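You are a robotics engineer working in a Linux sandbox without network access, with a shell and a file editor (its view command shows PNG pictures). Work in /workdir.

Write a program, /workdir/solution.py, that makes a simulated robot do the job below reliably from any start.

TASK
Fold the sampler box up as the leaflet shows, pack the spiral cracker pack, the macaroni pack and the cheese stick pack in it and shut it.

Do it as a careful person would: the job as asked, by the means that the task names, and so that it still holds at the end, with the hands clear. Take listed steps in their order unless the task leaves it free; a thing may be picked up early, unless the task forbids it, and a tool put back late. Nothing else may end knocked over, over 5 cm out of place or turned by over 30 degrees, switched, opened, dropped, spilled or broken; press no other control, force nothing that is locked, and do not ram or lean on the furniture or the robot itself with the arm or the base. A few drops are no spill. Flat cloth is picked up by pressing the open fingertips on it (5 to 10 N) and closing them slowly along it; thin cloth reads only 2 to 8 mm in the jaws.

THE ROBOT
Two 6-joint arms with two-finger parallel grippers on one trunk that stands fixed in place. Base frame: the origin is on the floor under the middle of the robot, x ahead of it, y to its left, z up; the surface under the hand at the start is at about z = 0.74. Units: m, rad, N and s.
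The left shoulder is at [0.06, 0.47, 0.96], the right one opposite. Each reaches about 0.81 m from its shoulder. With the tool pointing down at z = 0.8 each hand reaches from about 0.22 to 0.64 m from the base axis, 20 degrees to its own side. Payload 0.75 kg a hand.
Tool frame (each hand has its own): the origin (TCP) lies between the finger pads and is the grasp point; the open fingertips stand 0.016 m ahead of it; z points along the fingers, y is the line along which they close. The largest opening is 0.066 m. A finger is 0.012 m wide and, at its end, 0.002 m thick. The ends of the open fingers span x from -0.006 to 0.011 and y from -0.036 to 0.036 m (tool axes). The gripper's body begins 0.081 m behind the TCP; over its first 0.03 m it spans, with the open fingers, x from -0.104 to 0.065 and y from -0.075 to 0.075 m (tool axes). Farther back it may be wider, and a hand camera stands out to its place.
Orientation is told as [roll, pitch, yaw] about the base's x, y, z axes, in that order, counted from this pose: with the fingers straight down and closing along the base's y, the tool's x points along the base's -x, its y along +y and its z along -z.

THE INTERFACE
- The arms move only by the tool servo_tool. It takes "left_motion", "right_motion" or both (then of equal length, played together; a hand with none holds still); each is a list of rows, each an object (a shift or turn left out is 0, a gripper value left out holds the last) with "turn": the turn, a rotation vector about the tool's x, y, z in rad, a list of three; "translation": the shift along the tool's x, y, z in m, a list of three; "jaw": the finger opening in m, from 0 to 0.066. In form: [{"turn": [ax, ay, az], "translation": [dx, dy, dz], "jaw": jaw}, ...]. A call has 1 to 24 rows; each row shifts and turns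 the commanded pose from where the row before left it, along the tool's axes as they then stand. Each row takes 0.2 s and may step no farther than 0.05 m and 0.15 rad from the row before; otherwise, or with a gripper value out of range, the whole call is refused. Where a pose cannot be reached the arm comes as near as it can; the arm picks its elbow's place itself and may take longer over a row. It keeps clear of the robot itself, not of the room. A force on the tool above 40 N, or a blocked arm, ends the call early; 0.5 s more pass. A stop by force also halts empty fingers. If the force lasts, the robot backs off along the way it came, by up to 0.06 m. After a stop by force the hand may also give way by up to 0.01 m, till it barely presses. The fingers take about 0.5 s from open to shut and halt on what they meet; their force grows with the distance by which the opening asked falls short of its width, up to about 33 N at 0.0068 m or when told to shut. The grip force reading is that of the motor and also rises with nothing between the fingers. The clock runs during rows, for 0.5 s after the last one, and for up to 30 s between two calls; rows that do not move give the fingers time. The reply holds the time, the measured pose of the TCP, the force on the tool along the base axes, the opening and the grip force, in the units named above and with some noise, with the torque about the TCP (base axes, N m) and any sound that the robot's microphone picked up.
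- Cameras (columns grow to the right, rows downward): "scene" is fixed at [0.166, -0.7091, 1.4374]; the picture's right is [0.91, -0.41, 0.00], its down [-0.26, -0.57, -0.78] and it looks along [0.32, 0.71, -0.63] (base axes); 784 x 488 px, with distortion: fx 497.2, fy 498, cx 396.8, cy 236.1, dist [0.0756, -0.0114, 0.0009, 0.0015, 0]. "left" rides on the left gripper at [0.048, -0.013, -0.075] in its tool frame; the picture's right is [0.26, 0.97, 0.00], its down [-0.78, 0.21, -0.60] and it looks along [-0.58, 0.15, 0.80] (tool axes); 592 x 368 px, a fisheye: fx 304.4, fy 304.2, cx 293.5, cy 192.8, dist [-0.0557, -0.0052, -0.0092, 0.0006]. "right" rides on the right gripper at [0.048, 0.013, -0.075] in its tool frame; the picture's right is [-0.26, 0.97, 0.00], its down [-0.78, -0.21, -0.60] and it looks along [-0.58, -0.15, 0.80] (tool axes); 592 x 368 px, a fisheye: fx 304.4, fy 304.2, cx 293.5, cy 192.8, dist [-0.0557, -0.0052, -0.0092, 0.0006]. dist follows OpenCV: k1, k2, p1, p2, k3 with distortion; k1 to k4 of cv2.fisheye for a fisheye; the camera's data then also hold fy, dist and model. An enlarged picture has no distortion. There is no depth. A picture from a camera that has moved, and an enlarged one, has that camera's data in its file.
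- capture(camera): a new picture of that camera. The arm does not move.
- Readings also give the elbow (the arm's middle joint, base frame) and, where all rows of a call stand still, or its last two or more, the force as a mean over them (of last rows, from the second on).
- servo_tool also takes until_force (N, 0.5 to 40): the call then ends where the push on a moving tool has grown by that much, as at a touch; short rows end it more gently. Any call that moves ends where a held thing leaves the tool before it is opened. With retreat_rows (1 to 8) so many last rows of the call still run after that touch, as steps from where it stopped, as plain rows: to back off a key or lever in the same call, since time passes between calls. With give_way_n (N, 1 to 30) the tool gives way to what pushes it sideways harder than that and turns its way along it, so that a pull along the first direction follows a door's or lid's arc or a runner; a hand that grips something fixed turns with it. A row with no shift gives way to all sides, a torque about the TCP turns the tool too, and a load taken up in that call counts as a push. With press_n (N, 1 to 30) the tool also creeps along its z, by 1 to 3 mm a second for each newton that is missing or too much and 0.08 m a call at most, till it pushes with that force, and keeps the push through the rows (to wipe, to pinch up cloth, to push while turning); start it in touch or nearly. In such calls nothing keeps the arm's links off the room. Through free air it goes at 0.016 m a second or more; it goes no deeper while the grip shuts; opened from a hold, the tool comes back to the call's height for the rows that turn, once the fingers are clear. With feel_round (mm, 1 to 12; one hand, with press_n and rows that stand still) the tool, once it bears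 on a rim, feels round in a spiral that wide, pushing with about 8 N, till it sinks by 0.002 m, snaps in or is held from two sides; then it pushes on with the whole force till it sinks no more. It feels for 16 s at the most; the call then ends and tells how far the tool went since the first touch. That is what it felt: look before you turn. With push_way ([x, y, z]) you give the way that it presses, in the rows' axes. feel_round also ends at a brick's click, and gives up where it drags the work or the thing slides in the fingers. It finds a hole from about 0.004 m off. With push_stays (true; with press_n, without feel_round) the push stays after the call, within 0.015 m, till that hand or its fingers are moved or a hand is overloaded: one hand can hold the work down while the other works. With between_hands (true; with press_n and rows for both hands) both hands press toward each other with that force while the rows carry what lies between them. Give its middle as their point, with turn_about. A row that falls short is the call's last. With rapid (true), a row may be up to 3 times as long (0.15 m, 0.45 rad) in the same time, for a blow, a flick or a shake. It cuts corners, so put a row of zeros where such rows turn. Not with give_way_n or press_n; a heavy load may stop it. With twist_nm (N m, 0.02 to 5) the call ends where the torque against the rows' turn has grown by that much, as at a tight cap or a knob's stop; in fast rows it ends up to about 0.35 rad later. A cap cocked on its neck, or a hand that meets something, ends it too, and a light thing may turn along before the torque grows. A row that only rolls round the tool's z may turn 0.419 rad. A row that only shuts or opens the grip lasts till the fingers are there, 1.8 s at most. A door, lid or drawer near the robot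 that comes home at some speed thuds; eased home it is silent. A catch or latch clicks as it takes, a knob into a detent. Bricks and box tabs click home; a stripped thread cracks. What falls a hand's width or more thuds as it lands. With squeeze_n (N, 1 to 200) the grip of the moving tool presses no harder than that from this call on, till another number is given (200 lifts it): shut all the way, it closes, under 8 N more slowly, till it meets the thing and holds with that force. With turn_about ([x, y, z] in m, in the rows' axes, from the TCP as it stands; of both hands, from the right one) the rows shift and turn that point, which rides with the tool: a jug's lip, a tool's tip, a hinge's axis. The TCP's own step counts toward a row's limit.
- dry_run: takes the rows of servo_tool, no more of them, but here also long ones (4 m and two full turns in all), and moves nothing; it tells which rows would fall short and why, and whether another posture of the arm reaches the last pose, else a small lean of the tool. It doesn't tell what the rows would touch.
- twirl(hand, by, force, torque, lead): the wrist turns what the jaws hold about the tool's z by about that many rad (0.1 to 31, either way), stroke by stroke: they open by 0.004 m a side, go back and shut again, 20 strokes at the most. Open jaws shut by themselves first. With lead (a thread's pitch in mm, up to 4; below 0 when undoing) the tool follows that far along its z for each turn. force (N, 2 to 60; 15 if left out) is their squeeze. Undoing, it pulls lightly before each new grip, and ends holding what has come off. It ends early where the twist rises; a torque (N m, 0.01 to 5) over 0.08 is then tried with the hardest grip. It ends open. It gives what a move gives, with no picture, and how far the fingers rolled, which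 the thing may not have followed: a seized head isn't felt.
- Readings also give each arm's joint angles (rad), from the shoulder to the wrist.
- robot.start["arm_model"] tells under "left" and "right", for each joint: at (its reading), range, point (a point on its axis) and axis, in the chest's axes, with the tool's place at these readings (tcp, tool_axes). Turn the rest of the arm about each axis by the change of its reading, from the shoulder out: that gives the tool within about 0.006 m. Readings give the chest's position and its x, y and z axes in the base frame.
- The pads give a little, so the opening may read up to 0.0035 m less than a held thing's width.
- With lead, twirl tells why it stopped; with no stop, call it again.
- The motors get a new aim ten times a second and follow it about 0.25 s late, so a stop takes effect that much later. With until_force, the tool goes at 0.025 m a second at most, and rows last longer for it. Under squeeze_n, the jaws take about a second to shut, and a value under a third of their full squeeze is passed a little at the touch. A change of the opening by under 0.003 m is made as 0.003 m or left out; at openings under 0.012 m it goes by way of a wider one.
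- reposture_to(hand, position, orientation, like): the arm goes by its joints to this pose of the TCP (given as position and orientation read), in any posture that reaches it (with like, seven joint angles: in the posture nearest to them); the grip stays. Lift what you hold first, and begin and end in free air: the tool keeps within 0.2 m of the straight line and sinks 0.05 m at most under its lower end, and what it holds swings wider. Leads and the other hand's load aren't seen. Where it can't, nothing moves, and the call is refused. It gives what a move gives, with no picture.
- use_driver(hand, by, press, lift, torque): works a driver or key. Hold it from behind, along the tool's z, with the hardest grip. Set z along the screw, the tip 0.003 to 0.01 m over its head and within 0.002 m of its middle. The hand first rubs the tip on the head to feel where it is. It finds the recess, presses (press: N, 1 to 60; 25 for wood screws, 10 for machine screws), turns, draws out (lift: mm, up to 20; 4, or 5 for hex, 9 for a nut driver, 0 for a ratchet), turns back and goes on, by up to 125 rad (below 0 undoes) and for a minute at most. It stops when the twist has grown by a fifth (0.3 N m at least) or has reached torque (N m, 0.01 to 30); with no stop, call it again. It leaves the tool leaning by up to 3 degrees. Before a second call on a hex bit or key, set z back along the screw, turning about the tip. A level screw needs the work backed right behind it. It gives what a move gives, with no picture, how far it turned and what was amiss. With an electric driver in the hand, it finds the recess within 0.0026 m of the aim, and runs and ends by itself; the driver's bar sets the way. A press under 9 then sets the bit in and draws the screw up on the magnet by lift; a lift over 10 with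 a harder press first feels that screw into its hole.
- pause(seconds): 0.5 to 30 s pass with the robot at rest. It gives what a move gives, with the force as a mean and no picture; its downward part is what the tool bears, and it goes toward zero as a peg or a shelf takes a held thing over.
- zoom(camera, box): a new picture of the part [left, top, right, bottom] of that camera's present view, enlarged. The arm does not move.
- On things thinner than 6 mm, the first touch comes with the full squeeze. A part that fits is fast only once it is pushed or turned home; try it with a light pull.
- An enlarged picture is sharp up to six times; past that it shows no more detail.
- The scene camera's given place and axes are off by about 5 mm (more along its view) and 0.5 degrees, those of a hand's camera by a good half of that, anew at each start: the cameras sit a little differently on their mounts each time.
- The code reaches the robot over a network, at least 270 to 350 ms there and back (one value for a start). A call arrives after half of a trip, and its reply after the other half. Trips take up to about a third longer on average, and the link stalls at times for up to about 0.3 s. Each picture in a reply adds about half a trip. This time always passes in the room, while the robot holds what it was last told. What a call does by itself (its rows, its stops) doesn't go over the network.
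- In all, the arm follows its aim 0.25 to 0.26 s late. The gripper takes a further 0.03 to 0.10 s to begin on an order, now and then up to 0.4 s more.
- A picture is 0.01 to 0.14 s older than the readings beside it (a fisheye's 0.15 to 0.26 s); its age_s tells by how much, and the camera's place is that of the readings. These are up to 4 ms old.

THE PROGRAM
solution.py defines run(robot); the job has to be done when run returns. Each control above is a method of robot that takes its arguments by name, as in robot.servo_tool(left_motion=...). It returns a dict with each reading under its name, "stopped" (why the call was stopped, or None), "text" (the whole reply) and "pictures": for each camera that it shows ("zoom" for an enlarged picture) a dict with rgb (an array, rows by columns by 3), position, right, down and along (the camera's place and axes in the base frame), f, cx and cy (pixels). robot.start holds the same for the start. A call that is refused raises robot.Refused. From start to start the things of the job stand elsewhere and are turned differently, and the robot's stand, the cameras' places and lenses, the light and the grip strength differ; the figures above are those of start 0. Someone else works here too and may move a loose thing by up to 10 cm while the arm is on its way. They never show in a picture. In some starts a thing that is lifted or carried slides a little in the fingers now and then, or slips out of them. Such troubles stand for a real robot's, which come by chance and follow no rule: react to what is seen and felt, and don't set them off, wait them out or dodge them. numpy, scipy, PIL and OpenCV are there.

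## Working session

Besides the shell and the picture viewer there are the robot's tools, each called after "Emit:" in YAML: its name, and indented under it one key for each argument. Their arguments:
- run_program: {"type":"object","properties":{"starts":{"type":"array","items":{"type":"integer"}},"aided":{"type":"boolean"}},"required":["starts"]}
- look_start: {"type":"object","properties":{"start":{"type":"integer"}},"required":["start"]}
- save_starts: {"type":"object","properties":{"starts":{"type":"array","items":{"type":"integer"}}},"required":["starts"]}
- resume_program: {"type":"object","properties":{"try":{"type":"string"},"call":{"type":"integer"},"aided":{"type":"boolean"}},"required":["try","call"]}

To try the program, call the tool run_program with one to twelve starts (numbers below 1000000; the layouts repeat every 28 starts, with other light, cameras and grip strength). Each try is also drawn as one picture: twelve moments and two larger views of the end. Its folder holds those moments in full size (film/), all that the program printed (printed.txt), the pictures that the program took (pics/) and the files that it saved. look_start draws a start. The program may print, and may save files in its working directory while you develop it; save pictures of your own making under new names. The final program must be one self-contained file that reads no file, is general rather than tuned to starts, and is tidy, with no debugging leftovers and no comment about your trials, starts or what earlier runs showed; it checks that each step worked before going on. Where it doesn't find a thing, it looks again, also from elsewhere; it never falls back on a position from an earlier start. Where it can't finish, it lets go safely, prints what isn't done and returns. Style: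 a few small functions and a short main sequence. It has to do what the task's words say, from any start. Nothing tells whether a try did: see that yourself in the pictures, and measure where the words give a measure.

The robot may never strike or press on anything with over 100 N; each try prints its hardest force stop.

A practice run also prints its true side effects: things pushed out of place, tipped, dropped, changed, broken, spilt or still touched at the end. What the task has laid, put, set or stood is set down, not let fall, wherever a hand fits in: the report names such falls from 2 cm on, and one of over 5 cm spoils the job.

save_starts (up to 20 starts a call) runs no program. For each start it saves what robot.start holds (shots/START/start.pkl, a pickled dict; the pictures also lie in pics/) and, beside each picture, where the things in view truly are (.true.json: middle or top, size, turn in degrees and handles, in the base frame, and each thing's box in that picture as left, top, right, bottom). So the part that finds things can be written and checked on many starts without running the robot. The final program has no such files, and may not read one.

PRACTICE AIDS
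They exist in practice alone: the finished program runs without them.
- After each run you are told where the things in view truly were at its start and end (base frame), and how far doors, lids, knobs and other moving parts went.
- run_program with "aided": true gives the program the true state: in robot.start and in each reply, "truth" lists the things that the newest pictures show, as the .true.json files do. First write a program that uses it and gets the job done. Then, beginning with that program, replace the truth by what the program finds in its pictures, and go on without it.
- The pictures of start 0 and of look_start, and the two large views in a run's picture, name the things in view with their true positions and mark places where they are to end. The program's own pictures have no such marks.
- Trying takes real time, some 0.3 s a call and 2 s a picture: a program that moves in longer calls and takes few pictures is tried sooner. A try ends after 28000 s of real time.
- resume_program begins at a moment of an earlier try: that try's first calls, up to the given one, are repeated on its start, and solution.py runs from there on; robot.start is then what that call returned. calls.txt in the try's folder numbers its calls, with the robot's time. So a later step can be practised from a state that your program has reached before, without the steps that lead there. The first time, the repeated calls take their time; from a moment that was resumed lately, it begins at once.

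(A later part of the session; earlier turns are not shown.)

Emit:
run_program:
  starts: [261,262,267,249,250,222,236,227,247,23,251,226]
  aided: true

```text
start 261: the program ran to its end; ended at 671 s after 285 calls; force stops 0; side effects: none; picture: runs/116_start261/film.png
truly, at the start (base frame, m): sampler box middle [0.387, 0.097, 0.741], turned 165.0 degrees; spiral cracker pack middle [0.551, 0.375, 0.754], turned -70.0 degrees; sampler box inside top [0.387, 0.095, 0.743], turned 165.0 degrees; macaroni pack middle [0.376, 0.387, 0.754], turned -83.0 degrees; cheese stick pack middle [0.485, -0.405, 0.754], turned 74.0 degrees; sampler box right lid wing middle [0.234, -0.082, 0.741], turned to 0.0 degrees (shut 90.0, open 0.0); sampler box lid middle [0.333, -0.105, 0.741], turned to 0.0 degrees (shut 90.0, open 0.0); sampler box right back ear middle [0.251, 0.023, 0.741], turned to 0.0 degrees (shut 90.0, open 0.0); sampler box back wall middle [0.359, -0.007, 0.741], turned to -0.0 degrees (shut 90.0, open 0.0); sampler box lid flap middle [0.308, -0.199, 0.741], turned to 0.0 degrees (shut 90.0, open 0.0); sampler box left lid wing middle [0.43, -0.135, 0.741], turned to 0.0 degrees (shut 90.0, open 0.0); sampler box inner wall middle [0.429, 0.256, 0.741], turned to -0.0 degrees (shut 90.0, open 0.0); sampler box right side middle [0.279, 0.126, 0.741], turned to -0.0 degrees (shut 90.0, open 0.0); sampler box left back ear middle [0.468, -0.035, 0.741], turned to 0.0 degrees (shut 90.0, open 0.0); sampler box wall top middle [0.422, 0.228, 0.741], turned to -0.0 degrees (shut 90.0, open 0.0); sampler box right front ear middle [0.307, 0.23, 0.741], turned to -0.0 degrees (shut 90.0, open 0.0)
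truly, at the end (base frame, m): sampler box middle [0.399, 0.033, 0.741], turned -179.0 degrees; spiral cracker pack middle [0.551, 0.375, 0.754], turned -70.0 degrees; sampler box inside top [0.399, 0.031, 0.743], turned -179.0 degrees; macaroni pack middle [0.376, 0.387, 0.754], turned -83.0 degrees; cheese stick pack middle [0.485, -0.405, 0.754], turned 74.0 degrees; sampler box wall top middle [0.398, 0.111, 0.792], turned to 92.6 degrees (shut 90.0, open 0.0); sampler box inner wall middle [0.398, 0.107, 0.767], turned to 86.6 degrees (shut 90.0, open 0.0); sampler box front wall middle [0.398, 0.115, 0.767], turned to 89.5 degrees (shut 90.0, open 0.0); sampler box right side middle [0.313, 0.032, 0.767], turned to 91.4 degrees (shut 90.0, open 0.0); sampler box right back ear middle [0.342, -0.044, 0.766], turned to 94.1 degrees (shut 90.0, open 0.0); sampler box left side middle [0.485, 0.034, 0.767], turned to 91.5 degrees (shut 90.0, open 0.0); sampler box left back ear middle [0.457, -0.043, 0.766], turned to 93.1 degrees (shut 90.0, open 0.0); sampler box back wall middle [0.4, -0.075, 0.741], turned to 0.0 degrees (shut 90.0, open 0.0); sampler box leaflet middle [0.634, 0.015, 0.89], turned -94.0 degrees; sampler box lid middle [0.401, -0.176, 0.741], turned to -0.0 degrees (shut 90.0, open 0.0); sampler box right lid wing middle [0.299, -0.181, 0.742], turned to 0.5 degrees (shut 90.0, open 0.0)
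truly, parts that move: sampler box right lid wing turns from 90 (shut) to 0 (open) degrees: 0 at the start, 0 to 0.5 on the way, 0.5 at the end; sampler box lid turns from 90 (shut) to 0 (open) degrees: 0 at the start, -0.4 to 4.4 on the way, -0 at the end; sampler box right back ear turns from 90 (shut) to 0 (open) degrees: 0 at the start, -76 to 159.5 on the way, 94.1 at the end; sampler box back wall turns from 90 (shut) to 0 (open) degrees: -0 at the start, -5.6 to 1.8 on the way, 0 at the end; sampler box lid flap turns from 90 (shut) to 0 (open) degrees: 0 at the start, 0 to 0.3 on the way, 0.2 at the end; sampler box left lid wing turns from 90 (shut) to 0 (open) degrees: 0 at the start, 0 to 0.4 on the way, 0.3 at the end; sampler box inner wall turns from 90 (shut) to 0 (open) degrees: -0 at the start, -0 to 134.1 on the way, 86.6 at the end; sampler box right side turns from 90 (shut) to 0 (open) degrees: -0 at the start, -0 to 160.2 on the way, 91.4 at the end

start 262: the program ran to its end; ended at 720 s after 317 calls; force stops 0; side effects: none; picture: runs/116_start262/film.png
truly, at the start (base frame, m): sampler box middle [0.435, 0.093, 0.741], turned -167.0 degrees; spiral cracker pack middle [0.624, 0.341, 0.754], turned -168.0 degrees; sampler box inside top [0.435, 0.091, 0.743], turned -167.0 degrees; macaroni pack middle [0.443, 0.378, 0.754], turned -162.0 degrees; cheese stick pack middle [0.38, -0.331, 0.754], turned 163.0 degrees; sampler box inner wall middle [0.398, 0.253, 0.741], turned to -0.0 degrees (shut 90.0, open 0.0); sampler box wall top middle [0.404, 0.226, 0.741], turned to -0.0 degrees (shut 90.0, open 0.0); sampler box front wall middle [0.411, 0.197, 0.741], turned to -0.0 degrees (shut 90.0, open 0.0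); sampler box right front ear middle [0.301, 0.173, 0.741], turned to -0.0 degrees (shut 90.0, open 0.0); sampler box left front ear middle [0.52, 0.223, 0.741], turned to -0.0 degrees (shut 90.0, open 0.0); sampler box right back ear middle [0.349, -0.036, 0.741], turned to 0.0 degrees (shut 90.0, open 0.0); sampler box right side middle [0.325, 0.068, 0.741], turned to 0.0 degrees (shut 90.0, open 0.0); sampler box left side middle [0.544, 0.118, 0.741], turned to 0.0 degrees (shut 90.0, open 0.0); sampler box right lid wing middle [0.383, -0.137, 0.741], turned to 0.0 degrees (shut 90.0, open 0.0); sampler box back wall middle [0.458, -0.012, 0.741], turned to -0.0 degrees (shut 90.0, open 0.0); sampler box lid middle [0.481, -0.111, 0.741], turned to 0.0 degrees (shut 90.0, open 0.0)
truly, at the end (base frame, m): sampler box middle [0.395, 0.033, 0.741], turned -178.0 degrees; spiral cracker pack middle [0.624, 0.341, 0.754], turned -168.0 degrees; sampler box inside top [0.395, 0.031, 0.743], turned -178.0 degrees; macaroni pack middle [0.443, 0.378, 0.754], turned -162.0 degrees; cheese stick pack middle [0.381, -0.411, 0.754], turned 159.0 degrees; sampler box wall top middle [0.392, 0.111, 0.792], turned to 92.4 degrees (shut 90.0, open 0.0); sampler box inner wall middle [0.392, 0.108, 0.767], turned to 86.8 degrees (shut 90.0, open 0.0); sampler box front wall middle [0.392, 0.115, 0.767], turned to 89.5 degrees (shut 90.0, open 0.0); sampler box right side middle [0.309, 0.03, 0.767], turned to 91.4 degrees (shut 90.0, open 0.0); sampler box right back ear middle [0.341, -0.046, 0.766], turned to 92.7 degrees (shut 90.0, open 0.0); sampler box left side middle [0.481, 0.037, 0.767], turned to 91.4 degrees (shut 90.0, open 0.0); sampler box left back ear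 middle [0.455, -0.041, 0.766], turned to 93.4 degrees (shut 90.0, open 0.0); sampler box back wall middle [0.399, -0.074, 0.742], turned to 0.0 degrees (shut 90.0, open 0.0); sampler box lid middle [0.403, -0.176, 0.741], turned to -0.0 degrees (shut 90.0, open 0.0); sampler box right lid wing middle [0.302, -0.183, 0.742], turned to 0.2 degrees (shut 90.0, open 0.0); sampler box lid flap middle [0.407, -0.273, 0.742], turned to 0.3 degrees (shut 90.0, open 0.0)
truly, parts that move: sampler box inner wall turns from 90 (shut) to 0 (open) degrees: -0 at the start, -0 to 130.9 on the way, 86.8 at the end; sampler box wall top turns from 90 (shut) to 0 (open) degrees: -0 at the start, -0.3 to 93.8 on the way, 92.4 at the end; sampler box front wall turns from 90 (shut) to 0 (open) degrees: -0 at the start, -7.4 to 90.7 on the way, 89.5 at the end; sampler box right front ear turns from 90 (shut) to 0 (open) degrees: -0 at the start, -75.5 to 156.3 on the way, 89.6 at the end; sampler box left front ear turns from 90 (shut) to 0 (open) degrees: -0 at the start, -77.7 to 157.2 on the way, 89.6 at the end; sampler box right back ear turns from 90 (shut) to 0 (open) degrees: 0 at the start, -75.4 to 157.2 on the way, 92.7 at the end; sampler box right side turns from 90 (shut) to 0 (open) degrees: 0 at the start, 0 to 160 on the way, 91.4 at the end; sampler box left side turns from 90 (shut) to 0 (open) degrees: 0 at the start, 0 to 160.7 on the way, 91.4 at the end

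start 267: the program ran to its end; ended at 912 s after 389 calls; force stops 1, the hardest at 40 N; side effects: none; picture: runs/116_start267/film.png
truly, at the start (base frame, m): sampler box middle [0.47, 0.005, 0.741], turned 163.0 degrees; spiral cracker pack middle [0.634, 0.306, 0.754], turned 145.0 degrees; sampler box inside top [0.469, 0.004, 0.743], turned 163.0 degrees; macaroni pack middle [0.409, 0.263, 0.754], turned -73.0 degrees; cheese stick pack middle [0.499, -0.454, 0.754], turned -21.0 degrees; sampler box right lid wing middle [0.311, -0.169, 0.741], turned to 0.0 degrees (shut 90.0, open 0.0); sampler box right back ear middle [0.332, -0.065, 0.741], turned to 0.0 degrees (shut 90.0, open 0.0); sampler box lid middle [0.41, -0.195, 0.741], turned to 0.0 degrees (shut 90.0, open 0.0); sampler box right front ear middle [0.393, 0.14, 0.741], turned to -0.0 degrees (shut 90.0, open 0.0); sampler box back wall middle [0.439, -0.097, 0.741], turned to -0.0 degrees (shut 90.0, open 0.0); sampler box lid flap middle [0.382, -0.289, 0.741], turned to 0.0 degrees (shut 90.0, open 0.0); sampler box right side middle [0.362, 0.037, 0.741], turned to 0.0 degrees (shut 90.0, open 0.0); sampler box inner wall middle [0.517, 0.163, 0.741], turned to -0.0 degrees (shut 90.0, open 0.0); sampler box wall top middle [0.509, 0.136, 0.741], turned to -0.0 degrees (shut 90.0, open 0.0); sampler box front wall middle [0.5, 0.108, 0.741], turned to -0.0 degrees (shut 90.0, open 0.0); sampler box left lid wing middle [0.506, -0.227, 0.741], turned to 0.0 degrees (shut 90.0, open 0.0)
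truly, at the end (base frame, m): sampler box middle [0.396, 0.035, 0.741], turned -177.0 degrees; spiral cracker pack middle [0.634, 0.306, 0.754], turned 145.0 degrees; sampler box inside top [0.396, 0.033, 0.743], turned -177.0 degrees; macaroni pack middle [0.427, 0.336, 0.754], turned -71.0 degrees; cheese stick pack middle [0.499, -0.454, 0.754], turned -21.0 degrees; sampler box wall top middle [0.393, 0.113, 0.792], turned to 92.6 degrees (shut 90.0, open 0.0); sampler box inner wall middle [0.393, 0.11, 0.767], turned to 86.6 degrees (shut 90.0, open 0.0); sampler box front wall middle [0.392, 0.117, 0.767], turned to 89.5 degrees (shut 90.0, open 0.0); sampler box right side middle [0.31, 0.031, 0.767], turned to 91.4 degrees (shut 90.0, open 0.0); sampler box right back ear middle [0.342, -0.045, 0.766], turned to 92.1 degrees (shut 90.0, open 0.0); sampler box left side middle [0.482, 0.039, 0.767], turned to 91.5 degrees (shut 90.0, open 0.0); sampler box left back ear middle [0.457, -0.039, 0.766], turned to 92.6 degrees (shut 90.0, open 0.0); sampler box back wall middle [0.401, -0.072, 0.742], turned to 0.1 degrees (shut 90.0, open 0.0); sampler box lid middle [0.405, -0.174, 0.742], turned to -0.1 degrees (shut 90.0, open 0.0); sampler box right lid wing middle [0.304, -0.182, 0.742], turned to 0.4 degrees (shut 90.0, open 0.0); sampler box lid flap middle [0.41, -0.271, 0.742], turned to 0.3 degrees (shut 90.0, open 0.0)
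truly, parts that move: sampler box right lid wing turns from 90 (shut) to 0 (open) degrees: 0 at the start, 0 to 0.5 on the way, 0.4 at the end; sampler box right back ear turns from 90 (shut) to 0 (open) degrees: 0 at the start, -76.3 to 156.1 on the way, 92.1 at the end; sampler box lid turns from 90 (shut) to 0 (open) degrees: 0 at the start, -0.4 to 4 on the way, -0.1 at the end; sampler box right front ear turns from 90 (shut) to 0 (open) degrees: -0 at the start, -76.4 to 156.2 on the way, 89.6 at the end; sampler box back wall turns from 90 (shut) to 0 (open) degrees: -0 at the start, -5.2 to 4.1 on the way, 0.1 at the end; sampler box lid flap turns from 90 (shut) to 0 (open) degrees: 0 at the start, 0 to 0.3 on the way, 0.3 at the end; sampler box right side turns from 90 (shut) to 0 (open) degrees: 0 at the start, 0 to 160.3 on the way, 91.4 at the end; sampler box inner wall turns from 90 (shut) to 0 (open) degrees: -0 at the start, -0 to 132.9 on the way, 86.6 at the end

start 249: the program ran to its end; ended at 833 s after 371 calls; force stops 1, the hardest at 40 N; side effects: none; picture: runs/116_start249/film.png
truly, at the start (base frame, m): sampler box middle [0.401, -0.022, 0.741], turned 144.0 degrees; spiral cracker pack middle [0.484, 0.327, 0.754], turned -79.0 degrees; sampler box inside top [0.4, -0.024, 0.743], turned 144.0 degrees; macaroni pack middle [0.341, 0.204, 0.754], turned 148.0 degrees; cheese stick pack middle [0.385, -0.392, 0.754], turned -139.0 degrees; sampler box right front ear middle [0.375, 0.131, 0.741], turned to -0.0 degrees (shut 90.0, open 0.0); sampler box back wall middle [0.337, -0.109, 0.741], turned to -0.0 degrees (shut 90.0, open 0.0); sampler box lid middle [0.277, -0.191, 0.741], turned to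 -0.0 degrees (shut 90.0, open 0.0); sampler box wall top middle [0.482, 0.087, 0.741], turned to -0.0 degrees (shut 90.0, open 0.0); sampler box inner wall middle [0.499, 0.11, 0.741], turned to -0.0 degrees (shut 90.0, open 0.0); sampler box front wall middle [0.465, 0.064, 0.741], turned to -0.0 degrees (shut 90.0, open 0.0); sampler box left back ear middle [0.428, -0.175, 0.741], turned to 0.0 degrees (shut 90.0, open 0.0); sampler box left lid wing middle [0.357, -0.254, 0.741], turned to 0.0 degrees (shut 90.0, open 0.0); sampler box right side middle [0.311, 0.044, 0.741], turned to 0.0 degrees (shut 90.0, open 0.0); sampler box right back ear middle [0.248, -0.042, 0.741], turned to 0.0 degrees (shut 90.0, open 0.0); sampler box right lid wing middle [0.193, -0.133, 0.741], turned to 0.0 degrees (shut 90.0, open 0.0)
truly, at the end (base frame, m): sampler box middle [0.384, 0.039, 0.742], turned -179.0 degrees; spiral cracker pack middle [0.484, 0.327, 0.754], turned -79.0 degrees; sampler box inside top [0.384, 0.037, 0.743], turned -179.0 degrees; macaroni pack middle [0.328, 0.339, 0.754], turned 149.0 degrees; cheese stick pack middle [0.405, -0.404, 0.754], turned -141.0 degrees; sampler box wall top middle [0.382, 0.117, 0.792], turned to 92.8 degrees (shut 90.0, open 0.0); sampler box inner wall middle [0.382, 0.114, 0.767], turned to 86.4 degrees (shut 90.0, open 0.0); sampler box front wall middle [0.382, 0.121, 0.767], turned to 89.5 degrees (shut 90.0, open 0.0); sampler box right side middle [0.298, 0.037, 0.767], turned to 91.2 degrees (shut 90.0, open 0.0); sampler box right back ear middle [0.329, -0.039, 0.766], turned to 92.8 degrees (shut 90.0, open 0.0); sampler box left side middle [0.47, 0.041, 0.767], turned to 91.5 degrees (shut 90.0,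 open 0.0); sampler box left back ear middle [0.443, -0.037, 0.766], turned to 92.2 degrees (shut 90.0, open 0.0); sampler box back wall middle [0.387, -0.068, 0.742], turned to -0.0 degrees (shut 90.0, open 0.0); sampler box lid middle [0.389, -0.17, 0.741], turned to 0.0 degrees (shut 90.0, open 0.0); sampler box right lid wing middle [0.288, -0.176, 0.742], turned to 0.4 degrees (shut 90.0, open 0.0); sampler box lid flap middle [0.392, -0.268, 0.742], turned to 0.5 degrees (shut 90.0, open 0.0)
truly, parts that move: sampler box right front ear turns from 90 (shut) to 0 (open) degrees: -0 at the start, -76.5 to 156.1 on the way, 89.6 at the end; sampler box back wall turns from 90 (shut) to 0 (open) degrees: -0 at the start, -5.9 to 1.7 on the way, -0 at the end; sampler box lid turns from 90 (shut) to 0 (open) degrees: -0 at the start, -0.4 to 4.6 on the way, 0 at the end; sampler box wall top turns from 90 (shut) to 0 (open) degrees: -0 at the start, -0.4 to 93.9 on the way, 92.8 at the end; sampler box inner wall turns from 90 (shut) to 0 (open) degrees: -0 at the start, -0 to 133.7 on the way, 86.4 at the end; sampler box front wall turns from 90 (shut) to 0 (open) degrees: -0 at the start, -6.8 to 90.6 on the way, 89.5 at the end; sampler box left back ear turns from 90 (shut) to 0 (open) degrees: 0 at the start, -78.3 to 156.8 on the way, 92.2 at the end; sampler box left lid wing turns from 90 (shut) to 0 (open) degrees: 0 at the start, 0 to 0.4 on the way, 0.4 at the end

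start 250: the program ran to its end; ended at 701 s after 294 calls; force stops 0; side effects: none; picture: runs/116_start250/film.png
truly, at the start (base frame, m): sampler box middle [0.395, 0.062, 0.741], turned -175.0 degrees; spiral cracker pack middle [0.607, 0.319, 0.754], turned -70.0 degrees; sampler box inside top [0.395, 0.06, 0.743], turned -175.0 degrees; macaroni pack middle [0.513, 0.374, 0.754], turned 180.0 degrees; cheese stick pack middle [0.405, -0.398, 0.754], turned -97.0 degrees; sampler box right back ear middle [0.294, -0.055, 0.741], turned to 0.0 degrees (shut 90.0, open 0.0); sampler box right lid wing middle [0.314, -0.159, 0.741], turned to 0.0 degrees (shut 90.0, open 0.0); sampler box back wall middle [0.405, -0.045, 0.741], turned to -0.0 degrees (shut 90.0, open 0.0); sampler box lid middle [0.415, -0.146, 0.741], turned to 0.0 degrees (shut 90.0, open 0.0); sampler box right side middle [0.284, 0.052, 0.741], turned to 0.0 degrees (shut 90.0, open 0.0); sampler box lid flap middle [0.424, -0.243, 0.741], turned to 0.0 degrees (shut 90.0, open 0.0); sampler box left lid wing middle [0.516, -0.14, 0.741], turned to 0.0 degrees (shut 90.0, open 0.0); sampler box left back ear middle [0.517, -0.034, 0.741], turned to 0.0 degrees (shut 90.0, open 0.0); sampler box leaflet middle [0.623, -0.002, 0.89], turned -88.0 degrees; sampler box inner wall middle [0.38, 0.226, 0.741], turned to -0.0 degrees (shut 90.0, open 0.0); sampler box wall top middle [0.383, 0.198, 0.741], turned to -0.0 degrees (shut 90.0, open 0.0)
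truly, at the end (base frame, m): sampler box middle [0.387, 0.035, 0.742], turned -180.0 degrees; spiral cracker pack middle [0.607, 0.319, 0.754], turned -70.0 degrees; sampler box inside top [0.387, 0.034, 0.743], turned -180.0 degrees; macaroni pack middle [0.513, 0.374, 0.754], turned 180.0 degrees; cheese stick pack middle [0.405, -0.398, 0.754], turned -97.0 degrees; sampler box wall top middle [0.386, 0.114, 0.792], turned to 93.2 degrees (shut 90.0, open 0.0); sampler box inner wall middle [0.386, 0.11, 0.767], turned to 86.0 degrees (shut 90.0, open 0.0); sampler box front wall middle [0.386, 0.117, 0.767], turned to 89.5 degrees (shut 90.0, open 0.0); sampler box right side middle [0.301, 0.035, 0.767], turned to 91.4 degrees (shut 90.0, open 0.0); sampler box right back ear middle [0.33, -0.041, 0.766], turned to 94.1 degrees (shut 90.0, open 0.0); sampler box left side middle [0.473, 0.036, 0.767], turned to 91.4 degrees (shut 90.0, open 0.0); sampler box left back ear middle [0.445, -0.041, 0.766], turned to 93.5 degrees (shut 90.0, open 0.0); sampler box back wall middle [0.387, -0.072, 0.742], turned to -0.0 degrees (shut 90.0, open 0.0); sampler box leaflet middle [0.623, -0.002, 0.89], turned -88.0 degrees; sampler box lid middle [0.388, -0.174, 0.741], turned to 0.0 degrees (shut 90.0, open 0.0); sampler box right lid wing middle [0.286, -0.178, 0.742], turned to 0.3 degrees (shut 90.0, open 0.0)
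truly, parts that move: sampler box right back ear turns from 90 (shut) to 0 (open) degrees: 0 at the start, -77 to 159.5 on the way, 94.1 at the end; sampler box right lid wing turns from 90 (shut) to 0 (open) degrees: 0 at the start, 0 to 0.3 on the way, 0.3 at the end; sampler box back wall turns from 90 (shut) to 0 (open) degrees: -0 at the start, -5.5 to 1.5 on the way, -0 at the end; sampler box lid turns from 90 (shut) to 0 (open) degrees: 0 at the start, -0.3 to 4.2 on the way, 0 at the end; sampler box right side turns from 90 (shut) to 0 (open) degrees: 0 at the start, 0 to 160.5 on the way, 91.4 at the end; sampler box lid flap turns from 90 (shut) to 0 (open) degrees: 0 at the start, 0 to 0.3 on the way, 0.3 at the end; sampler box left lid wing turns from 90 (shut) to 0 (open) degrees: 0 at the start, 0 to 0.2 on the way, 0.2 at the end; sampler box left back ear turns from 90 (shut) to 0 (open) degrees: 0 at the start, -78.7 to 158.8 on the way, 93.5 at the end

start 222: the program ran to its end; ended at 683 s after 293 calls; force stops 0; side effects: none; picture: runs/116_start222/film.png
truly, at the start (base frame, m): sampler box middle [0.395, 0.062, 0.741], turned -175.0 degrees; spiral cracker pack middle [0.607, 0.319, 0.754], turned -70.0 degrees; sampler box inside top [0.395, 0.06, 0.743], turned -175.0 degrees; macaroni pack middle [0.514, 0.374, 0.754], turned 180.0 degrees; cheese stick pack middle [0.405, -0.398, 0.754], turned -97.0 degrees; sampler box right back ear middle [0.294, -0.055, 0.741], turned to 0.0 degrees (shut 90.0, open 0.0); sampler box back wall middle [0.405, -0.045, 0.741], turned to -0.0 degrees (shut 90.0, open 0.0); sampler box right lid wing middle [0.314, -0.159, 0.741], turned to 0.0 degrees (shut 90.0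, open 0.0); sampler box lid middle [0.414, -0.147, 0.741], turned to 0.0 degrees (shut 90.0, open 0.0); sampler box right side middle [0.284, 0.052, 0.741], turned to 0.0 degrees (shut 90.0, open 0.0); sampler box inner wall middle [0.38, 0.226, 0.741], turned to -0.0 degrees (shut 90.0, open 0.0); sampler box wall top middle [0.383, 0.197, 0.741], turned to -0.0 degrees (shut 90.0, open 0.0); sampler box front wall middle [0.385, 0.169, 0.741], turned to -0.0 degrees (shut 90.0, open 0.0); sampler box leaflet middle [0.623, -0.002, 0.89], turned -88.0 degrees; sampler box left front ear middle [0.497, 0.179, 0.741], turned to -0.0 degrees (shut 90.0, open 0.0); sampler box left back ear middle [0.517, -0.034, 0.741], turned to 0.0 degrees (shut 90.0, open 0.0)
truly, at the end (base frame, m): sampler box middle [0.39, 0.033, 0.742], turned -179.0 degrees; spiral cracker pack middle [0.607, 0.319, 0.754], turned -70.0 degrees; sampler box inside top [0.39, 0.031, 0.743], turned -179.0 degrees; macaroni pack middle [0.514, 0.374, 0.754], turned 180.0 degrees; cheese stick pack middle [0.405, -0.398, 0.754], turned -97.0 degrees; sampler box wall top middle [0.389, 0.111, 0.792], turned to 92.4 degrees (shut 90.0, open 0.0); sampler box inner wall middle [0.389, 0.107, 0.767], turned to 86.8 degrees (shut 90.0, open 0.0); sampler box front wall middle [0.389, 0.114, 0.767], turned to 89.5 degrees (shut 90.0, open 0.0); sampler box right side middle [0.304, 0.032, 0.767], turned to 91.4 degrees (shut 90.0, open 0.0); sampler box right back ear middle [0.334, -0.045, 0.766], turned to 93.4 degrees (shut 90.0, open 0.0); sampler box left side middle [0.476, 0.034, 0.767], turned to 91.4 degrees (shut 90.0, open 0.0); sampler box left back ear middle [0.449, -0.043, 0.766],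 turned to 93.0 degrees (shut 90.0, open 0.0); sampler box back wall middle [0.392, -0.075, 0.742], turned to -0.0 degrees (shut 90.0, open 0.0); sampler box leaflet middle [0.623, -0.002, 0.89], turned -88.0 degrees; sampler box lid middle [0.393, -0.177, 0.741], turned to 0.0 degrees (shut 90.0, open 0.0); sampler box right lid wing middle [0.291, -0.181, 0.742], turned to 0.3 degrees (shut 90.0, open 0.0)
truly, parts that move: sampler box right back ear turns from 90 (shut) to 0 (open) degrees: 0 at the start, -75.3 to 158.1 on the way, 93.4 at the end; sampler box back wall turns from 90 (shut) to 0 (open) degrees: -0 at the start, -6.6 to 2.7 on the way, -0 at the end; sampler box right lid wing turns from 90 (shut) to 0 (open) degrees: 0 at the start, 0 to 0.3 on the way, 0.3 at the end; sampler box lid turns from 90 (shut) to 0 (open) degrees: 0 at the start, -0.3 to 5.1 on the way, 0 at the end; sampler box right side turns from 90 (shut) to 0 (open) degrees: 0 at the start, 0 to 160 on the way, 91.4 at the end; sampler box inner wall turns from 90 (shut) to 0 (open) degrees: -0 at the start, -0 to 133.9 on the way, 86.8 at the end; sampler box wall top turns from 90 (shut) to 0 (open) degrees: -0 at the start, -0.4 to 93.8 on the way, 92.4 at the end; sampler box front wall turns from 90 (shut) to 0 (open) degrees: -0 at the start, -10.8 to 90.7 on the way, 89.5 at the end

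start 236: the program ran to its end; ended at 796 s after 340 calls; force stops 0; side effects: none; picture: runs/116_start236/film.png
truly, at the start (base frame, m): sampler box middle [0.395, 0.148, 0.741], turned -177.0 degrees; spiral cracker pack middle [0.578, 0.425, 0.754], turned -36.0 degrees; sampler box inside top [0.395, 0.146, 0.743], turned -177.0 degrees; macaroni pack middle [0.415, 0.44, 0.754], turned -98.0 degrees; cheese stick pack middle [0.515, -0.332, 0.754], turned 9.0 degrees; sampler box right lid wing middle [0.304, -0.069, 0.741], turned to 0.0 degrees (shut 90.0, open 0.0); sampler box lid middle [0.405, -0.061, 0.741], turned to 0.0 degrees (shut 90.0, open 0.0); sampler box inner wall middle [0.387, 0.312, 0.741], turned to -0.0 degrees (shut 90.0, open 0.0); sampler box back wall middle [0.4, 0.041, 0.741], turned to -0.0 degrees (shut 90.0, open 0.0); sampler box right back ear middle [0.288, 0.036, 0.741], turned to 0.0 degrees (shut 90.0, open 0.0); sampler box wall top middle [0.388, 0.284, 0.741], turned to -0.0 degrees (shut 90.0, open 0.0); sampler box lid flap middle [0.41, -0.158, 0.741], turned to 0.0 degrees (shut 90.0, open 0.0); sampler box front wall middle [0.39, 0.255, 0.741], turned to -0.0 degrees (shut 90.0, open 0.0); sampler box left lid wing middle [0.507, -0.059, 0.741], turned to 0.0 degrees (shut 90.0, open 0.0); sampler box left front ear middle [0.501, 0.261, 0.741], turned to -0.0 degrees (shut 90.0, open 0.0); sampler box leaflet middle [0.634, 0.006, 0.89], turned -92.0 degrees
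truly, at the end (base frame, m): sampler box middle [0.392, 0.039, 0.742], turned -179.0 degrees; spiral cracker pack middle [0.578, 0.425, 0.754], turned -36.0 degrees; sampler box inside top [0.392, 0.038, 0.743], turned -179.0 degrees; macaroni pack middle [0.415, 0.44, 0.754], turned -98.0 degrees; cheese stick pack middle [0.555, -0.392, 0.754], turned 6.0 degrees; sampler box wall top middle [0.391, 0.118, 0.792], turned to 93.6 degrees (shut 90.0, open 0.0); sampler box inner wall middle [0.391, 0.114, 0.767], turned to 85.6 degrees (shut 90.0, open 0.0); sampler box front wall middle [0.391, 0.121, 0.767], turned to 89.5 degrees (shut 90.0, open 0.0); sampler box right side middle [0.306, 0.038, 0.767], turned to 91.4 degrees (shut 90.0, open 0.0); sampler box right back ear middle [0.336, -0.038, 0.766], turned to 93.0 degrees (shut 90.0, open 0.0); sampler box left side middle [0.478, 0.041, 0.767], turned to 91.4 degrees (shut 90.0, open 0.0); sampler box left back ear middle [0.45, -0.037, 0.766], turned to 92.6 degrees (shut 90.0, open 0.0); sampler box back wall middle [0.393, -0.068, 0.742], turned to -0.0 degrees (shut 90.0, open 0.0); sampler box leaflet middle [0.634, 0.006, 0.89], turned -92.0 degrees; sampler box lid middle [0.395, -0.17, 0.741], turned to 0.0 degrees (shut 90.0, open 0.0); sampler box right lid wing middle [0.293, -0.175, 0.742], turned to 0.3 degrees (shut 90.0, open 0.0)
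truly, parts that move: sampler box right lid wing turns from 90 (shut) to 0 (open) degrees: 0 at the start, 0 to 0.4 on the way, 0.3 at the end; sampler box lid turns from 90 (shut) to 0 (open) degrees: 0 at the start, -0.4 to 3.9 on the way, 0 at the end; sampler box inner wall turns from 90 (shut) to 0 (open) degrees: -0 at the start, -0 to 131.3 on the way, 85.6 at the end; sampler box back wall turns from 90 (shut) to 0 (open) degrees: -0 at the start, -5.1 to 2 on the way, -0 at the end; sampler box right back ear turns from 90 (shut) to 0 (open) degrees: 0 at the start, -74.5 to 157.7 on the way, 93 at the end; sampler box wall top turns from 90 (shut) to 0 (open) degrees: -0 at the start, -0.4 to 94.5 on the way, 93.6 at the end; sampler box lid flap turns from 90 (shut) to 0 (open) degrees: 0 at the start, 0 to 0.3 on the way, 0.3 at the end; sampler box front wall turns from 90 (shut) to 0 (open) degrees: -0 at the start, -8 to 90.7 on the way, 89.5 at the end

start 227: the program ran to its end; ended at 726 s after 310 calls; force stops 0; side effects: none; picture: runs/116_start227/film.png
truly, at the start (base frame, m): sampler box middle [0.459, 0.007, 0.741], turned 175.0 degrees; spiral cracker pack middle [0.479, 0.269, 0.754], turned 117.0 degrees; sampler box inside top [0.459, 0.005, 0.743], turned 175.0 degrees; macaroni pack middle [0.611, 0.24, 0.754], turned 41.0 degrees; cheese stick pack middle [0.573, -0.493, 0.754], turned -37.0 degrees; sampler box right back ear middle [0.338, -0.089, 0.741], turned to 0.0 degrees (shut 90.0, open 0.0); sampler box right lid wing middle [0.339, -0.196, 0.741], turned to 0.0 degrees (shut 90.0, open 0.0); sampler box back wall middle [0.45, -0.1, 0.741], turned to -0.0 degrees (shut 90.0, open 0.0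); sampler box right front ear middle [0.357, 0.124, 0.741], turned to -0.0 degrees (shut 90.0, open 0.0); sampler box right side middle [0.347, 0.017, 0.741], turned to 0.0 degrees (shut 90.0, open 0.0); sampler box lid middle [0.441, -0.201, 0.741], turned to 0.0 degrees (shut 90.0, open 0.0); sampler box wall top middle [0.471, 0.143, 0.741], turned to -0.0 degrees (shut 90.0, open 0.0); sampler box front wall middle [0.469, 0.114, 0.741], turned to -0.0 degrees (shut 90.0, open 0.0); sampler box inner wall middle [0.474, 0.171, 0.741], turned to -0.0 degrees (shut 90.0, open 0.0); sampler box lid flap middle [0.432, -0.298, 0.741], turned to 0.0 degrees (shut 90.0, open 0.0); sampler box left back ear middle [0.561, -0.109, 0.741], turned to 0.0 degrees (shut 90.0, open 0.0)
truly, at the end (base frame, m): sampler box middle [0.393, 0.036, 0.742], turned -180.0 degrees; spiral cracker pack middle [0.492, 0.335, 0.754], turned 118.0 degrees; sampler box inside top [0.393, 0.034, 0.743], turned -180.0 degrees; macaroni pack middle [0.611, 0.24, 0.754], turned 41.0 degrees; cheese stick pack middle [0.573, -0.493, 0.754], turned -37.0 degrees; sampler box wall top middle [0.392, 0.115, 0.792], turned to 92.9 degrees (shut 90.0, open 0.0); sampler box inner wall middle [0.392, 0.111, 0.767], turned to 86.3 degrees (shut 90.0, open 0.0); sampler box front wall middle [0.392, 0.118, 0.767], turned to 89.5 degrees (shut 90.0, open 0.0); sampler box right side middle [0.307, 0.036, 0.767], turned to 91.4 degrees (shut 90.0, open 0.0); sampler box right back ear middle [0.336, -0.041, 0.766], turned to 93.6 degrees (shut 90.0, open 0.0); sampler box left side middle [0.478, 0.037, 0.767], turned to 91.4 degrees (shut 90.0, open 0.0); sampler box left back ear middle [0.451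, -0.039, 0.766], turned to 94.5 degrees (shut 90.0, open 0.0); sampler box back wall middle [0.393, -0.071, 0.742], turned to -0.1 degrees (shut 90.0, open 0.0); sampler box lid middle [0.394, -0.173, 0.741], turned to 0.0 degrees (shut 90.0, open 0.0); sampler box right lid wing middle [0.293, -0.177, 0.742], turned to 0.2 degrees (shut 90.0, open 0.0); sampler box lid flap middle [0.395, -0.27, 0.742], turned to 0.1 degrees (shut 90.0, open 0.0)
truly, parts that move: sampler box right back ear turns from 90 (shut) to 0 (open) degrees: 0 at the start, -76.2 to 158.7 on the way, 93.6 at the end; sampler box right lid wing turns from 90 (shut) to 0 (open) degrees: 0 at the start, 0 to 0.3 on the way, 0.2 at the end; sampler box back wall turns from 90 (shut) to 0 (open) degrees: -0 at the start, -6.9 to 1.4 on the way, -0.1 at the end; sampler box right front ear turns from 90 (shut) to 0 (open) degrees: -0 at the start, -76.3 to 156.1 on the way, 89.6 at the end; sampler box right side turns from 90 (shut) to 0 (open) degrees: 0 at the start, 0 to 160.2 on the way, 91.4 at the end; sampler box lid turns from 90 (shut) to 0 (open) degrees: 0 at the start, -0.4 to 5.3 on the way, 0 at the end; sampler box wall top turns from 90 (shut) to 0 (open) degrees: -0 at the start, -0.6 to 94.2 on the way, 92.9 at the end; sampler box front wall turns from 90 (shut) to 0 (open) degrees: -0 at the start, -5.5 to 90.7 on the way, 89.5 at the end

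start 247: the program ran to its end; ended at 734 s after 323 calls; force stops 0; side effects: none; picture: runs/116_start247/film.png
truly, at the start (base frame, m): sampler box middle [0.407, 0.101, 0.741], turned 174.0 degrees; spiral cracker pack middle [0.598, 0.328, 0.754], turned -177.0 degrees; sampler box inside top [0.407, 0.099, 0.743], turned 174.0 degrees; macaroni pack middle [0.379, 0.481, 0.754], turned 169.0 degrees; cheese stick pack middle [0.344, -0.346, 0.754], turned 160.0 degrees; sampler box lid middle [0.385, -0.107, 0.741], turned to 0.0 degrees (shut 90.0, open 0.0); sampler box right lid wing middle [0.283, -0.099, 0.741], turned to 0.0 degrees (shut 90.0, open 0.0); sampler box back wall middle [0.396, -0.005, 0.741], turned to -0.0 degrees (shut 90.0, open 0.0); sampler box right back ear middle [0.284, 0.007, 0.741], turned to 0.0 degrees (shut 90.0, open 0.0); sampler box lid flap middle [0.374, -0.204, 0.741], turned to 0.0 degrees (shut 90.0, open 0.0); sampler box left lid wing middle [0.485, -0.121, 0.741], turned to 0.0 degrees (shut 90.0, open 0.0); sampler box left back ear middle [0.507, -0.017, 0.741], turned to 0.0 degrees (shut 90.0, open 0.0); sampler box inner wall middle [0.425, 0.265, 0.741], turned to -0.0 degrees (shut 90.0, open 0.0); sampler box right side middle [0.296, 0.113, 0.741], turned to 0.0 degrees (shut 90.0, open 0.0); sampler box wall top middle [0.422, 0.237, 0.741], turned to -0.0 degrees (shut 90.0, open 0.0); sampler box leaflet middle [0.64, 0.011, 0.89], turned -89.0 degrees
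truly, at the end (base frame, m): sampler box middle [0.388, 0.03, 0.742], turned 179.0 degrees; spiral cracker pack middle [0.598, 0.328, 0.754], turned -177.0 degrees; sampler box inside top [0.388, 0.029, 0.743], turned 179.0 degrees; macaroni pack middle [0.379, 0.481, 0.754], turned 169.0 degrees; cheese stick pack middle [0.347, -0.408, 0.754], turned 159.0 degrees; sampler box wall top middle [0.389, 0.109, 0.792], turned to 93.2 degrees (shut 90.0, open 0.0); sampler box inner wall middle [0.389, 0.105, 0.767], turned to 86.0 degrees (shut 90.0, open 0.0); sampler box front wall middle [0.389, 0.112, 0.767], turned to 89.5 degrees (shut 90.0, open 0.0); sampler box right side middle [0.302, 0.032, 0.767], turned to 91.0 degrees (shut 90.0, open 0.0); sampler box right back ear middle [0.329, -0.045, 0.767], turned to 93.4 degrees (shut 90.0, open 0.0); sampler box left side middle [0.474, 0.029, 0.767], turned to 91.5 degrees (shut 90.0, open 0.0); sampler box left back ear middle [0.444, -0.047, 0.766], turned to 93.0 degrees (shut 90.0, open 0.0); sampler box back wall middle [0.386, -0.077, 0.742], turned to -0.0 degrees (shut 90.0, open 0.0); sampler box leaflet middle [0.64, 0.011, 0.89], turned -89.0 degrees; sampler box lid middle [0.385, -0.179, 0.741], turned to 0.0 degrees (shut 90.0, open 0.0); sampler box right lid wing middle [0.283, -0.181, 0.742], turned to 0.3 degrees (shut 90.0, open 0.0)
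truly, parts that move: sampler box lid turns from 90 (shut) to 0 (open) degrees: 0 at the start, -0.3 to 4.4 on the way, 0 at the end; sampler box right lid wing turns from 90 (shut) to 0 (open) degrees: 0 at the start, 0 to 0.3 on the way, 0.3 at the end; sampler box back wall turns from 90 (shut) to 0 (open) degrees: -0 at the start, -5.2 to 1.6 on the way, -0 at the end; sampler box right back ear turns from 90 (shut) to 0 (open) degrees: 0 at the start, -77 to 158.2 on the way, 93.4 at the end; sampler box lid flap turns from 90 (shut) to 0 (open) degrees: 0 at the start, 0 to 0.3 on the way, 0.2 at the end; sampler box left lid wing turns from 90 (shut) to 0 (open) degrees: 0 at the start, 0 to 0.4 on the way, 0.3 at the end; sampler box left back ear turns from 90 (shut) to 0 (open) degrees: 0 at the start, -78.5 to 157.9 on the way, 93 at the end; sampler box inner wall turns from 90 (shut) to 0 (open) degrees: -0 at the start, -0 to 133.8 on the way, 86 at the end

start 23: the program ran to its end; ended at 793 s after 352 calls; force stops 0; side effects: none; picture: runs/116_start23/film.png
truly, at the start (base frame, m): sampler box middle [0.407, 0.101, 0.741], turned 174.0 degrees; spiral cracker pack middle [0.598, 0.328, 0.754], turned -178.0 degrees; sampler box inside top [0.407, 0.099, 0.743], turned 174.0 degrees; macaroni pack middle [0.379, 0.48, 0.754], turned 169.0 degrees; cheese stick pack middle [0.344, -0.346, 0.754], turned 160.0 degrees; sampler box back wall middle [0.396, -0.006, 0.741], turned to -0.0 degrees (shut 90.0, open 0.0); sampler box right back ear middle [0.284, 0.007, 0.741], turned to 0.0 degrees (shut 90.0, open 0.0); sampler box lid middle [0.385, -0.107, 0.741], turned to 0.0 degrees (shut 90.0, open 0.0); sampler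 box right lid wing middle [0.283, -0.099, 0.741], turned to 0.0 degrees (shut 90.0, open 0.0); sampler box right side middle [0.296, 0.113, 0.741], turned to 0.0 degrees (shut 90.0, open 0.0); sampler box left back ear middle [0.507, -0.017, 0.741], turned to 0.0 degrees (shut 90.0, open 0.0); sampler box left lid wing middle [0.485, -0.121, 0.741], turned to 0.0 degrees (shut 90.0, open 0.0); sampler box lid flap middle [0.374, -0.204, 0.741], turned to 0.0 degrees (shut 90.0, open 0.0); sampler box leaflet middle [0.64, 0.011, 0.89], turned -89.0 degrees; sampler box inner wall middle [0.425, 0.265, 0.741], turned to -0.0 degrees (shut 90.0, open 0.0); sampler box left side middle [0.519, 0.089, 0.741], turned to 0.0 degrees (shut 90.0, open 0.0)
truly, at the end (base frame, m): sampler box middle [0.389, 0.035, 0.742], turned -179.0 degrees; spiral cracker pack middle [0.598, 0.328, 0.754], turned -178.0 degrees; sampler box inside top [0.389, 0.034, 0.743], turned -179.0 degrees; macaroni pack middle [0.379, 0.48, 0.754], turned 169.0 degrees; cheese stick pack middle [0.349, -0.408, 0.754], turned 161.0 degrees; sampler box wall top middle [0.388, 0.114, 0.792], turned to 95.0 degrees (shut 90.0, open 0.0); sampler box inner wall middle [0.388, 0.111, 0.767], turned to 85.4 degrees (shut 90.0, open 0.0); sampler box front wall middle [0.388, 0.117, 0.767], turned to 89.5 degrees (shut 90.0, open 0.0); sampler box right side middle [0.303, 0.035, 0.767], turned to 91.5 degrees (shut 90.0, open 0.0); sampler box left front ear middle [0.445, 0.114, 0.766], turned to 89.6 degrees (shut 90.0, open 0.0); sampler box right back ear middle [0.332, -0.042, 0.766], turned to 92.7 degrees (shut 90.0, open 0.0); sampler box left side middle [0.475, 0.036, 0.767], turned to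 91.4 degrees (shut 90.0, open 0.0); sampler box left back ear middle [0.447, -0.041, 0.766], turned to 92.8 degrees (shut 90.0, open 0.0); sampler box back wall middle [0.39, -0.072, 0.742], turned to -0.0 degrees (shut 90.0, open 0.0); sampler box leaflet middle [0.64, 0.011, 0.89], turned -89.0 degrees; sampler box lid middle [0.391, -0.174, 0.741], turned to 0.0 degrees (shut 90.0, open 0.0)
truly, parts that move: sampler box back wall turns from 90 (shut) to 0 (open) degrees: -0 at the start, -5.5 to 1.9 on the way, -0 at the end; sampler box right back ear turns from 90 (shut) to 0 (open) degrees: 0 at the start, -76.4 to 157.2 on the way, 92.7 at the end; sampler box lid turns from 90 (shut) to 0 (open) degrees: 0 at the start, -0.4 to 4.3 on the way, 0 at the end; sampler box right lid wing turns from 90 (shut) to 0 (open) degrees: 0 at the start, 0 to 0.3 on the way, 0.3 at the end; sampler box right side turns from 90 (shut) to 0 (open) degrees: 0 at the start, 0 to 160.3 on the way, 91.5 at the end; sampler box left back ear turns from 90 (shut) to 0 (open) degrees: 0 at the start, -78 to 157.5 on the way, 92.8 at the end; sampler box left lid wing turns from 90 (shut) to 0 (open) degrees: 0 at the start, 0 to 0.3 on the way, 0.3 at the end; sampler box lid flap turns from 90 (shut) to 0 (open) degrees: 0 at the start, 0 to 0.4 on the way, 0.3 at the end

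start 251: the program ran to its end; ended at 786 s after 330 calls; force stops 0; side effects: none; picture: runs/116_start251/film.png
truly, at the start (base frame, m): sampler box middle [0.477, -0.015, 0.741], turned -178.0 degrees; spiral cracker pack middle [0.449, 0.251, 0.754], turned 140.0 degrees; sampler box inside top [0.477, -0.016, 0.743], turned -178.0 degrees; macaroni pack middle [0.691, 0.204, 0.754], turned 102.0 degrees; cheese stick pack middle [0.573, -0.386, 0.754], turned -72.0 degrees; sampler box right back ear middle [0.368, -0.125, 0.741], turned to 0.0 degrees (shut 90.0, open 0.0); sampler box back wall middle [0.48, -0.122, 0.741], turned to -0.0 degrees (shut 90.0, open 0.0); sampler box right lid wing middle [0.382, -0.231, 0.741], turned to 0.0 degrees (shut 90.0, open 0.0); sampler box right side middle [0.365, -0.018, 0.741], turned to -0.0 degrees (shut 90.0, open 0.0); sampler box lid middle [0.484, -0.224, 0.741], turned to 0.0 degrees (shut 90.0, open 0.0); sampler box right front ear middle [0.361, 0.089, 0.741], turned to -0.0 degrees (shut 90.0, open 0.0); sampler box inner wall middle [0.471, 0.15, 0.741], turned to -0.0 degrees (shut 90.0, open 0.0); sampler box wall top middle [0.472, 0.121, 0.741], turned to -0.0 degrees (shut 90.0, open 0.0); sampler box front wall middle [0.473, 0.093, 0.741], turned to -0.0 degrees (shut 90.0, open 0.0); sampler box left back ear middle [0.592, -0.118, 0.741], turned to 0.0 degrees (shut 90.0, open 0.0); sampler box left lid wing middle [0.586, -0.224, 0.741], turned to 0.0 degrees (shut 90.0, open 0.0)
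truly, at the end (base frame, m): sampler box middle [0.436, 0.046, 0.742], turned -178.0 degrees; spiral cracker pack middle [0.452, 0.352, 0.754], turned 140.0 degrees; sampler box inside top [0.436, 0.044, 0.743], turned -178.0 degrees; macaroni pack middle [0.691, 0.204, 0.754], turned 102.0 degrees; cheese stick pack middle [0.573, -0.386, 0.754], turned -72.0 degrees; sampler box wall top middle [0.433, 0.124, 0.792], turned to 92.6 degrees (shut 90.0, open 0.0); sampler box inner wall middle [0.433, 0.12, 0.767], turned to 86.6 degrees (shut 90.0, open 0.0); sampler box front wall middle [0.433, 0.128, 0.767], turned to 89.5 degrees (shut 90.0, open 0.0); sampler box right side middle [0.349, 0.043, 0.767], turned to 89.7 degrees (shut 90.0, open 0.0); sampler box right back ear middle [0.38, -0.033, 0.767], turned to 93.6 degrees (shut 90.0, open 0.0); sampler box left side middle [0.522, 0.049, 0.767], turned to 90.9 degrees (shut 90.0, open 0.0); sampler box left back ear middle [0.496, -0.029, 0.767], turned to 93.8 degrees (shut 90.0, open 0.0); sampler box back wall middle [0.439, -0.061, 0.742], turned to -0.0 degrees (shut 90.0, open 0.0); sampler box lid middle [0.442, -0.163, 0.741], turned to 0.0 degrees (shut 90.0, open 0.0); sampler box right lid wing middle [0.341, -0.17, 0.742], turned to 0.3 degrees (shut 90.0, open 0.0); sampler box left lid wing middle [0.544, -0.163, 0.742], turned to 0.4 degrees (shut 90.0, open 0.0)
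truly, parts that move: sampler box right back ear turns from 90 (shut) to 0 (open) degrees: 0 at the start, -77 to 158.8 on the way, 93.6 at the end; sampler box back wall turns from 90 (shut) to 0 (open) degrees: -0 at the start, -5.9 to 1.1 on the way, -0 at the end; sampler box right lid wing turns from 90 (shut) to 0 (open) degrees: 0 at the start, 0 to 0.4 on the way, 0.3 at the end; sampler box right side turns from 90 (shut) to 0 (open) degrees: -0 at the start, -0 to 160.5 on the way, 89.7 at the end; sampler box lid turns from 90 (shut) to 0 (open) degrees: 0 at the start, -0.4 to 4.5 on the way, 0 at the end; sampler box right front ear turns from 90 (shut) to 0 (open) degrees: -0 at the start, -77 to 156.6 on the way, 89.6 at the end; sampler box inner wall turns from 90 (shut) to 0 (open) degrees: -0 at the start, -0 to 128.8 on the way, 86.6 at the end; sampler box wall top turns from 90 (shut) to 0 (open) degrees: -0 at the start, -0.8 to 93.8 on the way, 92.6 at the end

start 226: the program ran to its end; ended at 710 s after 300 calls; force stops 0; side effects: none; picture: runs/116_start226/film.png
truly, at the start (base frame, m): sampler box middle [0.416, 0.107, 0.741], turned 174.0 degrees; spiral cracker pack middle [0.521, 0.359, 0.754], turned 42.0 degrees; sampler box inside top [0.416, 0.105, 0.743], turned 174.0 degrees; macaroni pack middle [0.348, 0.376, 0.754], turned 84.0 degrees; cheese stick pack middle [0.416, -0.406, 0.754], turned 28.0 degrees; sampler box right lid wing middle [0.292, -0.093, 0.741], turned to 0.0 degrees (shut 90.0, open 0.0); sampler box right back ear middle [0.293, 0.013, 0.741], turned to 0.0 degrees (shut 90.0, open 0.0); sampler box lid middle [0.393, -0.101, 0.741], turned to 0.0 degrees (shut 90.0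, open 0.0); sampler box back wall middle [0.404, 0.0, 0.741], turned to -0.0 degrees (shut 90.0, open 0.0); sampler box lid flap middle [0.383, -0.198, 0.741], turned to 0.0 degrees (shut 90.0, open 0.0); sampler box right side middle [0.304, 0.119, 0.741], turned to 0.0 degrees (shut 90.0, open 0.0); sampler box inner wall middle [0.434, 0.271, 0.741], turned to -0.0 degrees (shut 90.0, open 0.0); sampler box wall top middle [0.431, 0.242, 0.741], turned to -0.0 degrees (shut 90.0, open 0.0); sampler box front wall middle [0.428, 0.214, 0.741], turned to -0.0 degrees (shut 90.0, open 0.0); sampler box left lid wing middle [0.494, -0.115, 0.741], turned to 0.0 degrees (shut 90.0, open 0.0); sampler box right front ear middle [0.316, 0.226, 0.741], turned to -0.0 degrees (shut 90.0, open 0.0)
truly, at the end (base frame, m): sampler box middle [0.395, 0.039, 0.742], turned -179.0 degrees; spiral cracker pack middle [0.521, 0.359, 0.754], turned 42.0 degrees; sampler box inside top [0.395, 0.037, 0.743], turned -179.0 degrees; macaroni pack middle [0.348, 0.376, 0.754], turned 84.0 degrees; cheese stick pack middle [0.416, -0.406, 0.754], turned 28.0 degrees; sampler box wall top middle [0.394, 0.117, 0.792], turned to 93.4 degrees (shut 90.0, open 0.0); sampler box inner wall middle [0.394, 0.113, 0.767], turned to 85.8 degrees (shut 90.0, open 0.0); sampler box front wall middle [0.394, 0.121, 0.767], turned to 89.5 degrees (shut 90.0, open 0.0); sampler box right side middle [0.309, 0.038, 0.767], turned to 91.4 degrees (shut 90.0, open 0.0); sampler box right back ear middle [0.338, -0.039, 0.766], turned to 92.3 degrees (shut 90.0, open 0.0); sampler box left side middle [0.481, 0.04, 0.767], turned to 91.4 degrees (shut 90.0, open 0.0); sampler box left back ear middle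 [0.453, -0.037, 0.766], turned to 93.5 degrees (shut 90.0, open 0.0); sampler box back wall middle [0.396, -0.068, 0.742], turned to -0.0 degrees (shut 90.0, open 0.0); sampler box leaflet middle [0.639, -0.026, 0.89], turned -89.0 degrees; sampler box lid middle [0.397, -0.17, 0.741], turned to 0.0 degrees (shut 90.0, open 0.0); sampler box right lid wing middle [0.296, -0.175, 0.742], turned to 0.4 degrees (shut 90.0, open 0.0)
truly, parts that move: sampler box right lid wing turns from 90 (shut) to 0 (open) degrees: 0 at the start, 0 to 0.4 on the way, 0.4 at the end; sampler box right back ear turns from 90 (shut) to 0 (open) degrees: 0 at the start, -75.9 to 156.5 on the way, 92.3 at the end; sampler box lid turns from 90 (shut) to 0 (open) degrees: 0 at the start, -0.2 to 4.2 on the way, 0 at the end; sampler box back wall turns from 90 (shut) to 0 (open) degrees: -0 at the start, -5.4 to 1.5 on the way, -0 at the end; sampler box lid flap turns from 90 (shut) to 0 (open) degrees: 0 at the start, 0 to 0.4 on the way, 0.3 at the end; sampler box right side turns from 90 (shut) to 0 (open) degrees: 0 at the start, 0 to 160.1 on the way, 91.4 at the end; sampler box inner wall turns from 90 (shut) to 0 (open) degrees: -0 at the start, -0 to 132.7 on the way, 85.8 at the end; sampler box wall top turns from 90 (shut) to 0 (open) degrees: -0 at the start, -0.7 to 94.6 on the way, 93.4 at the end
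```

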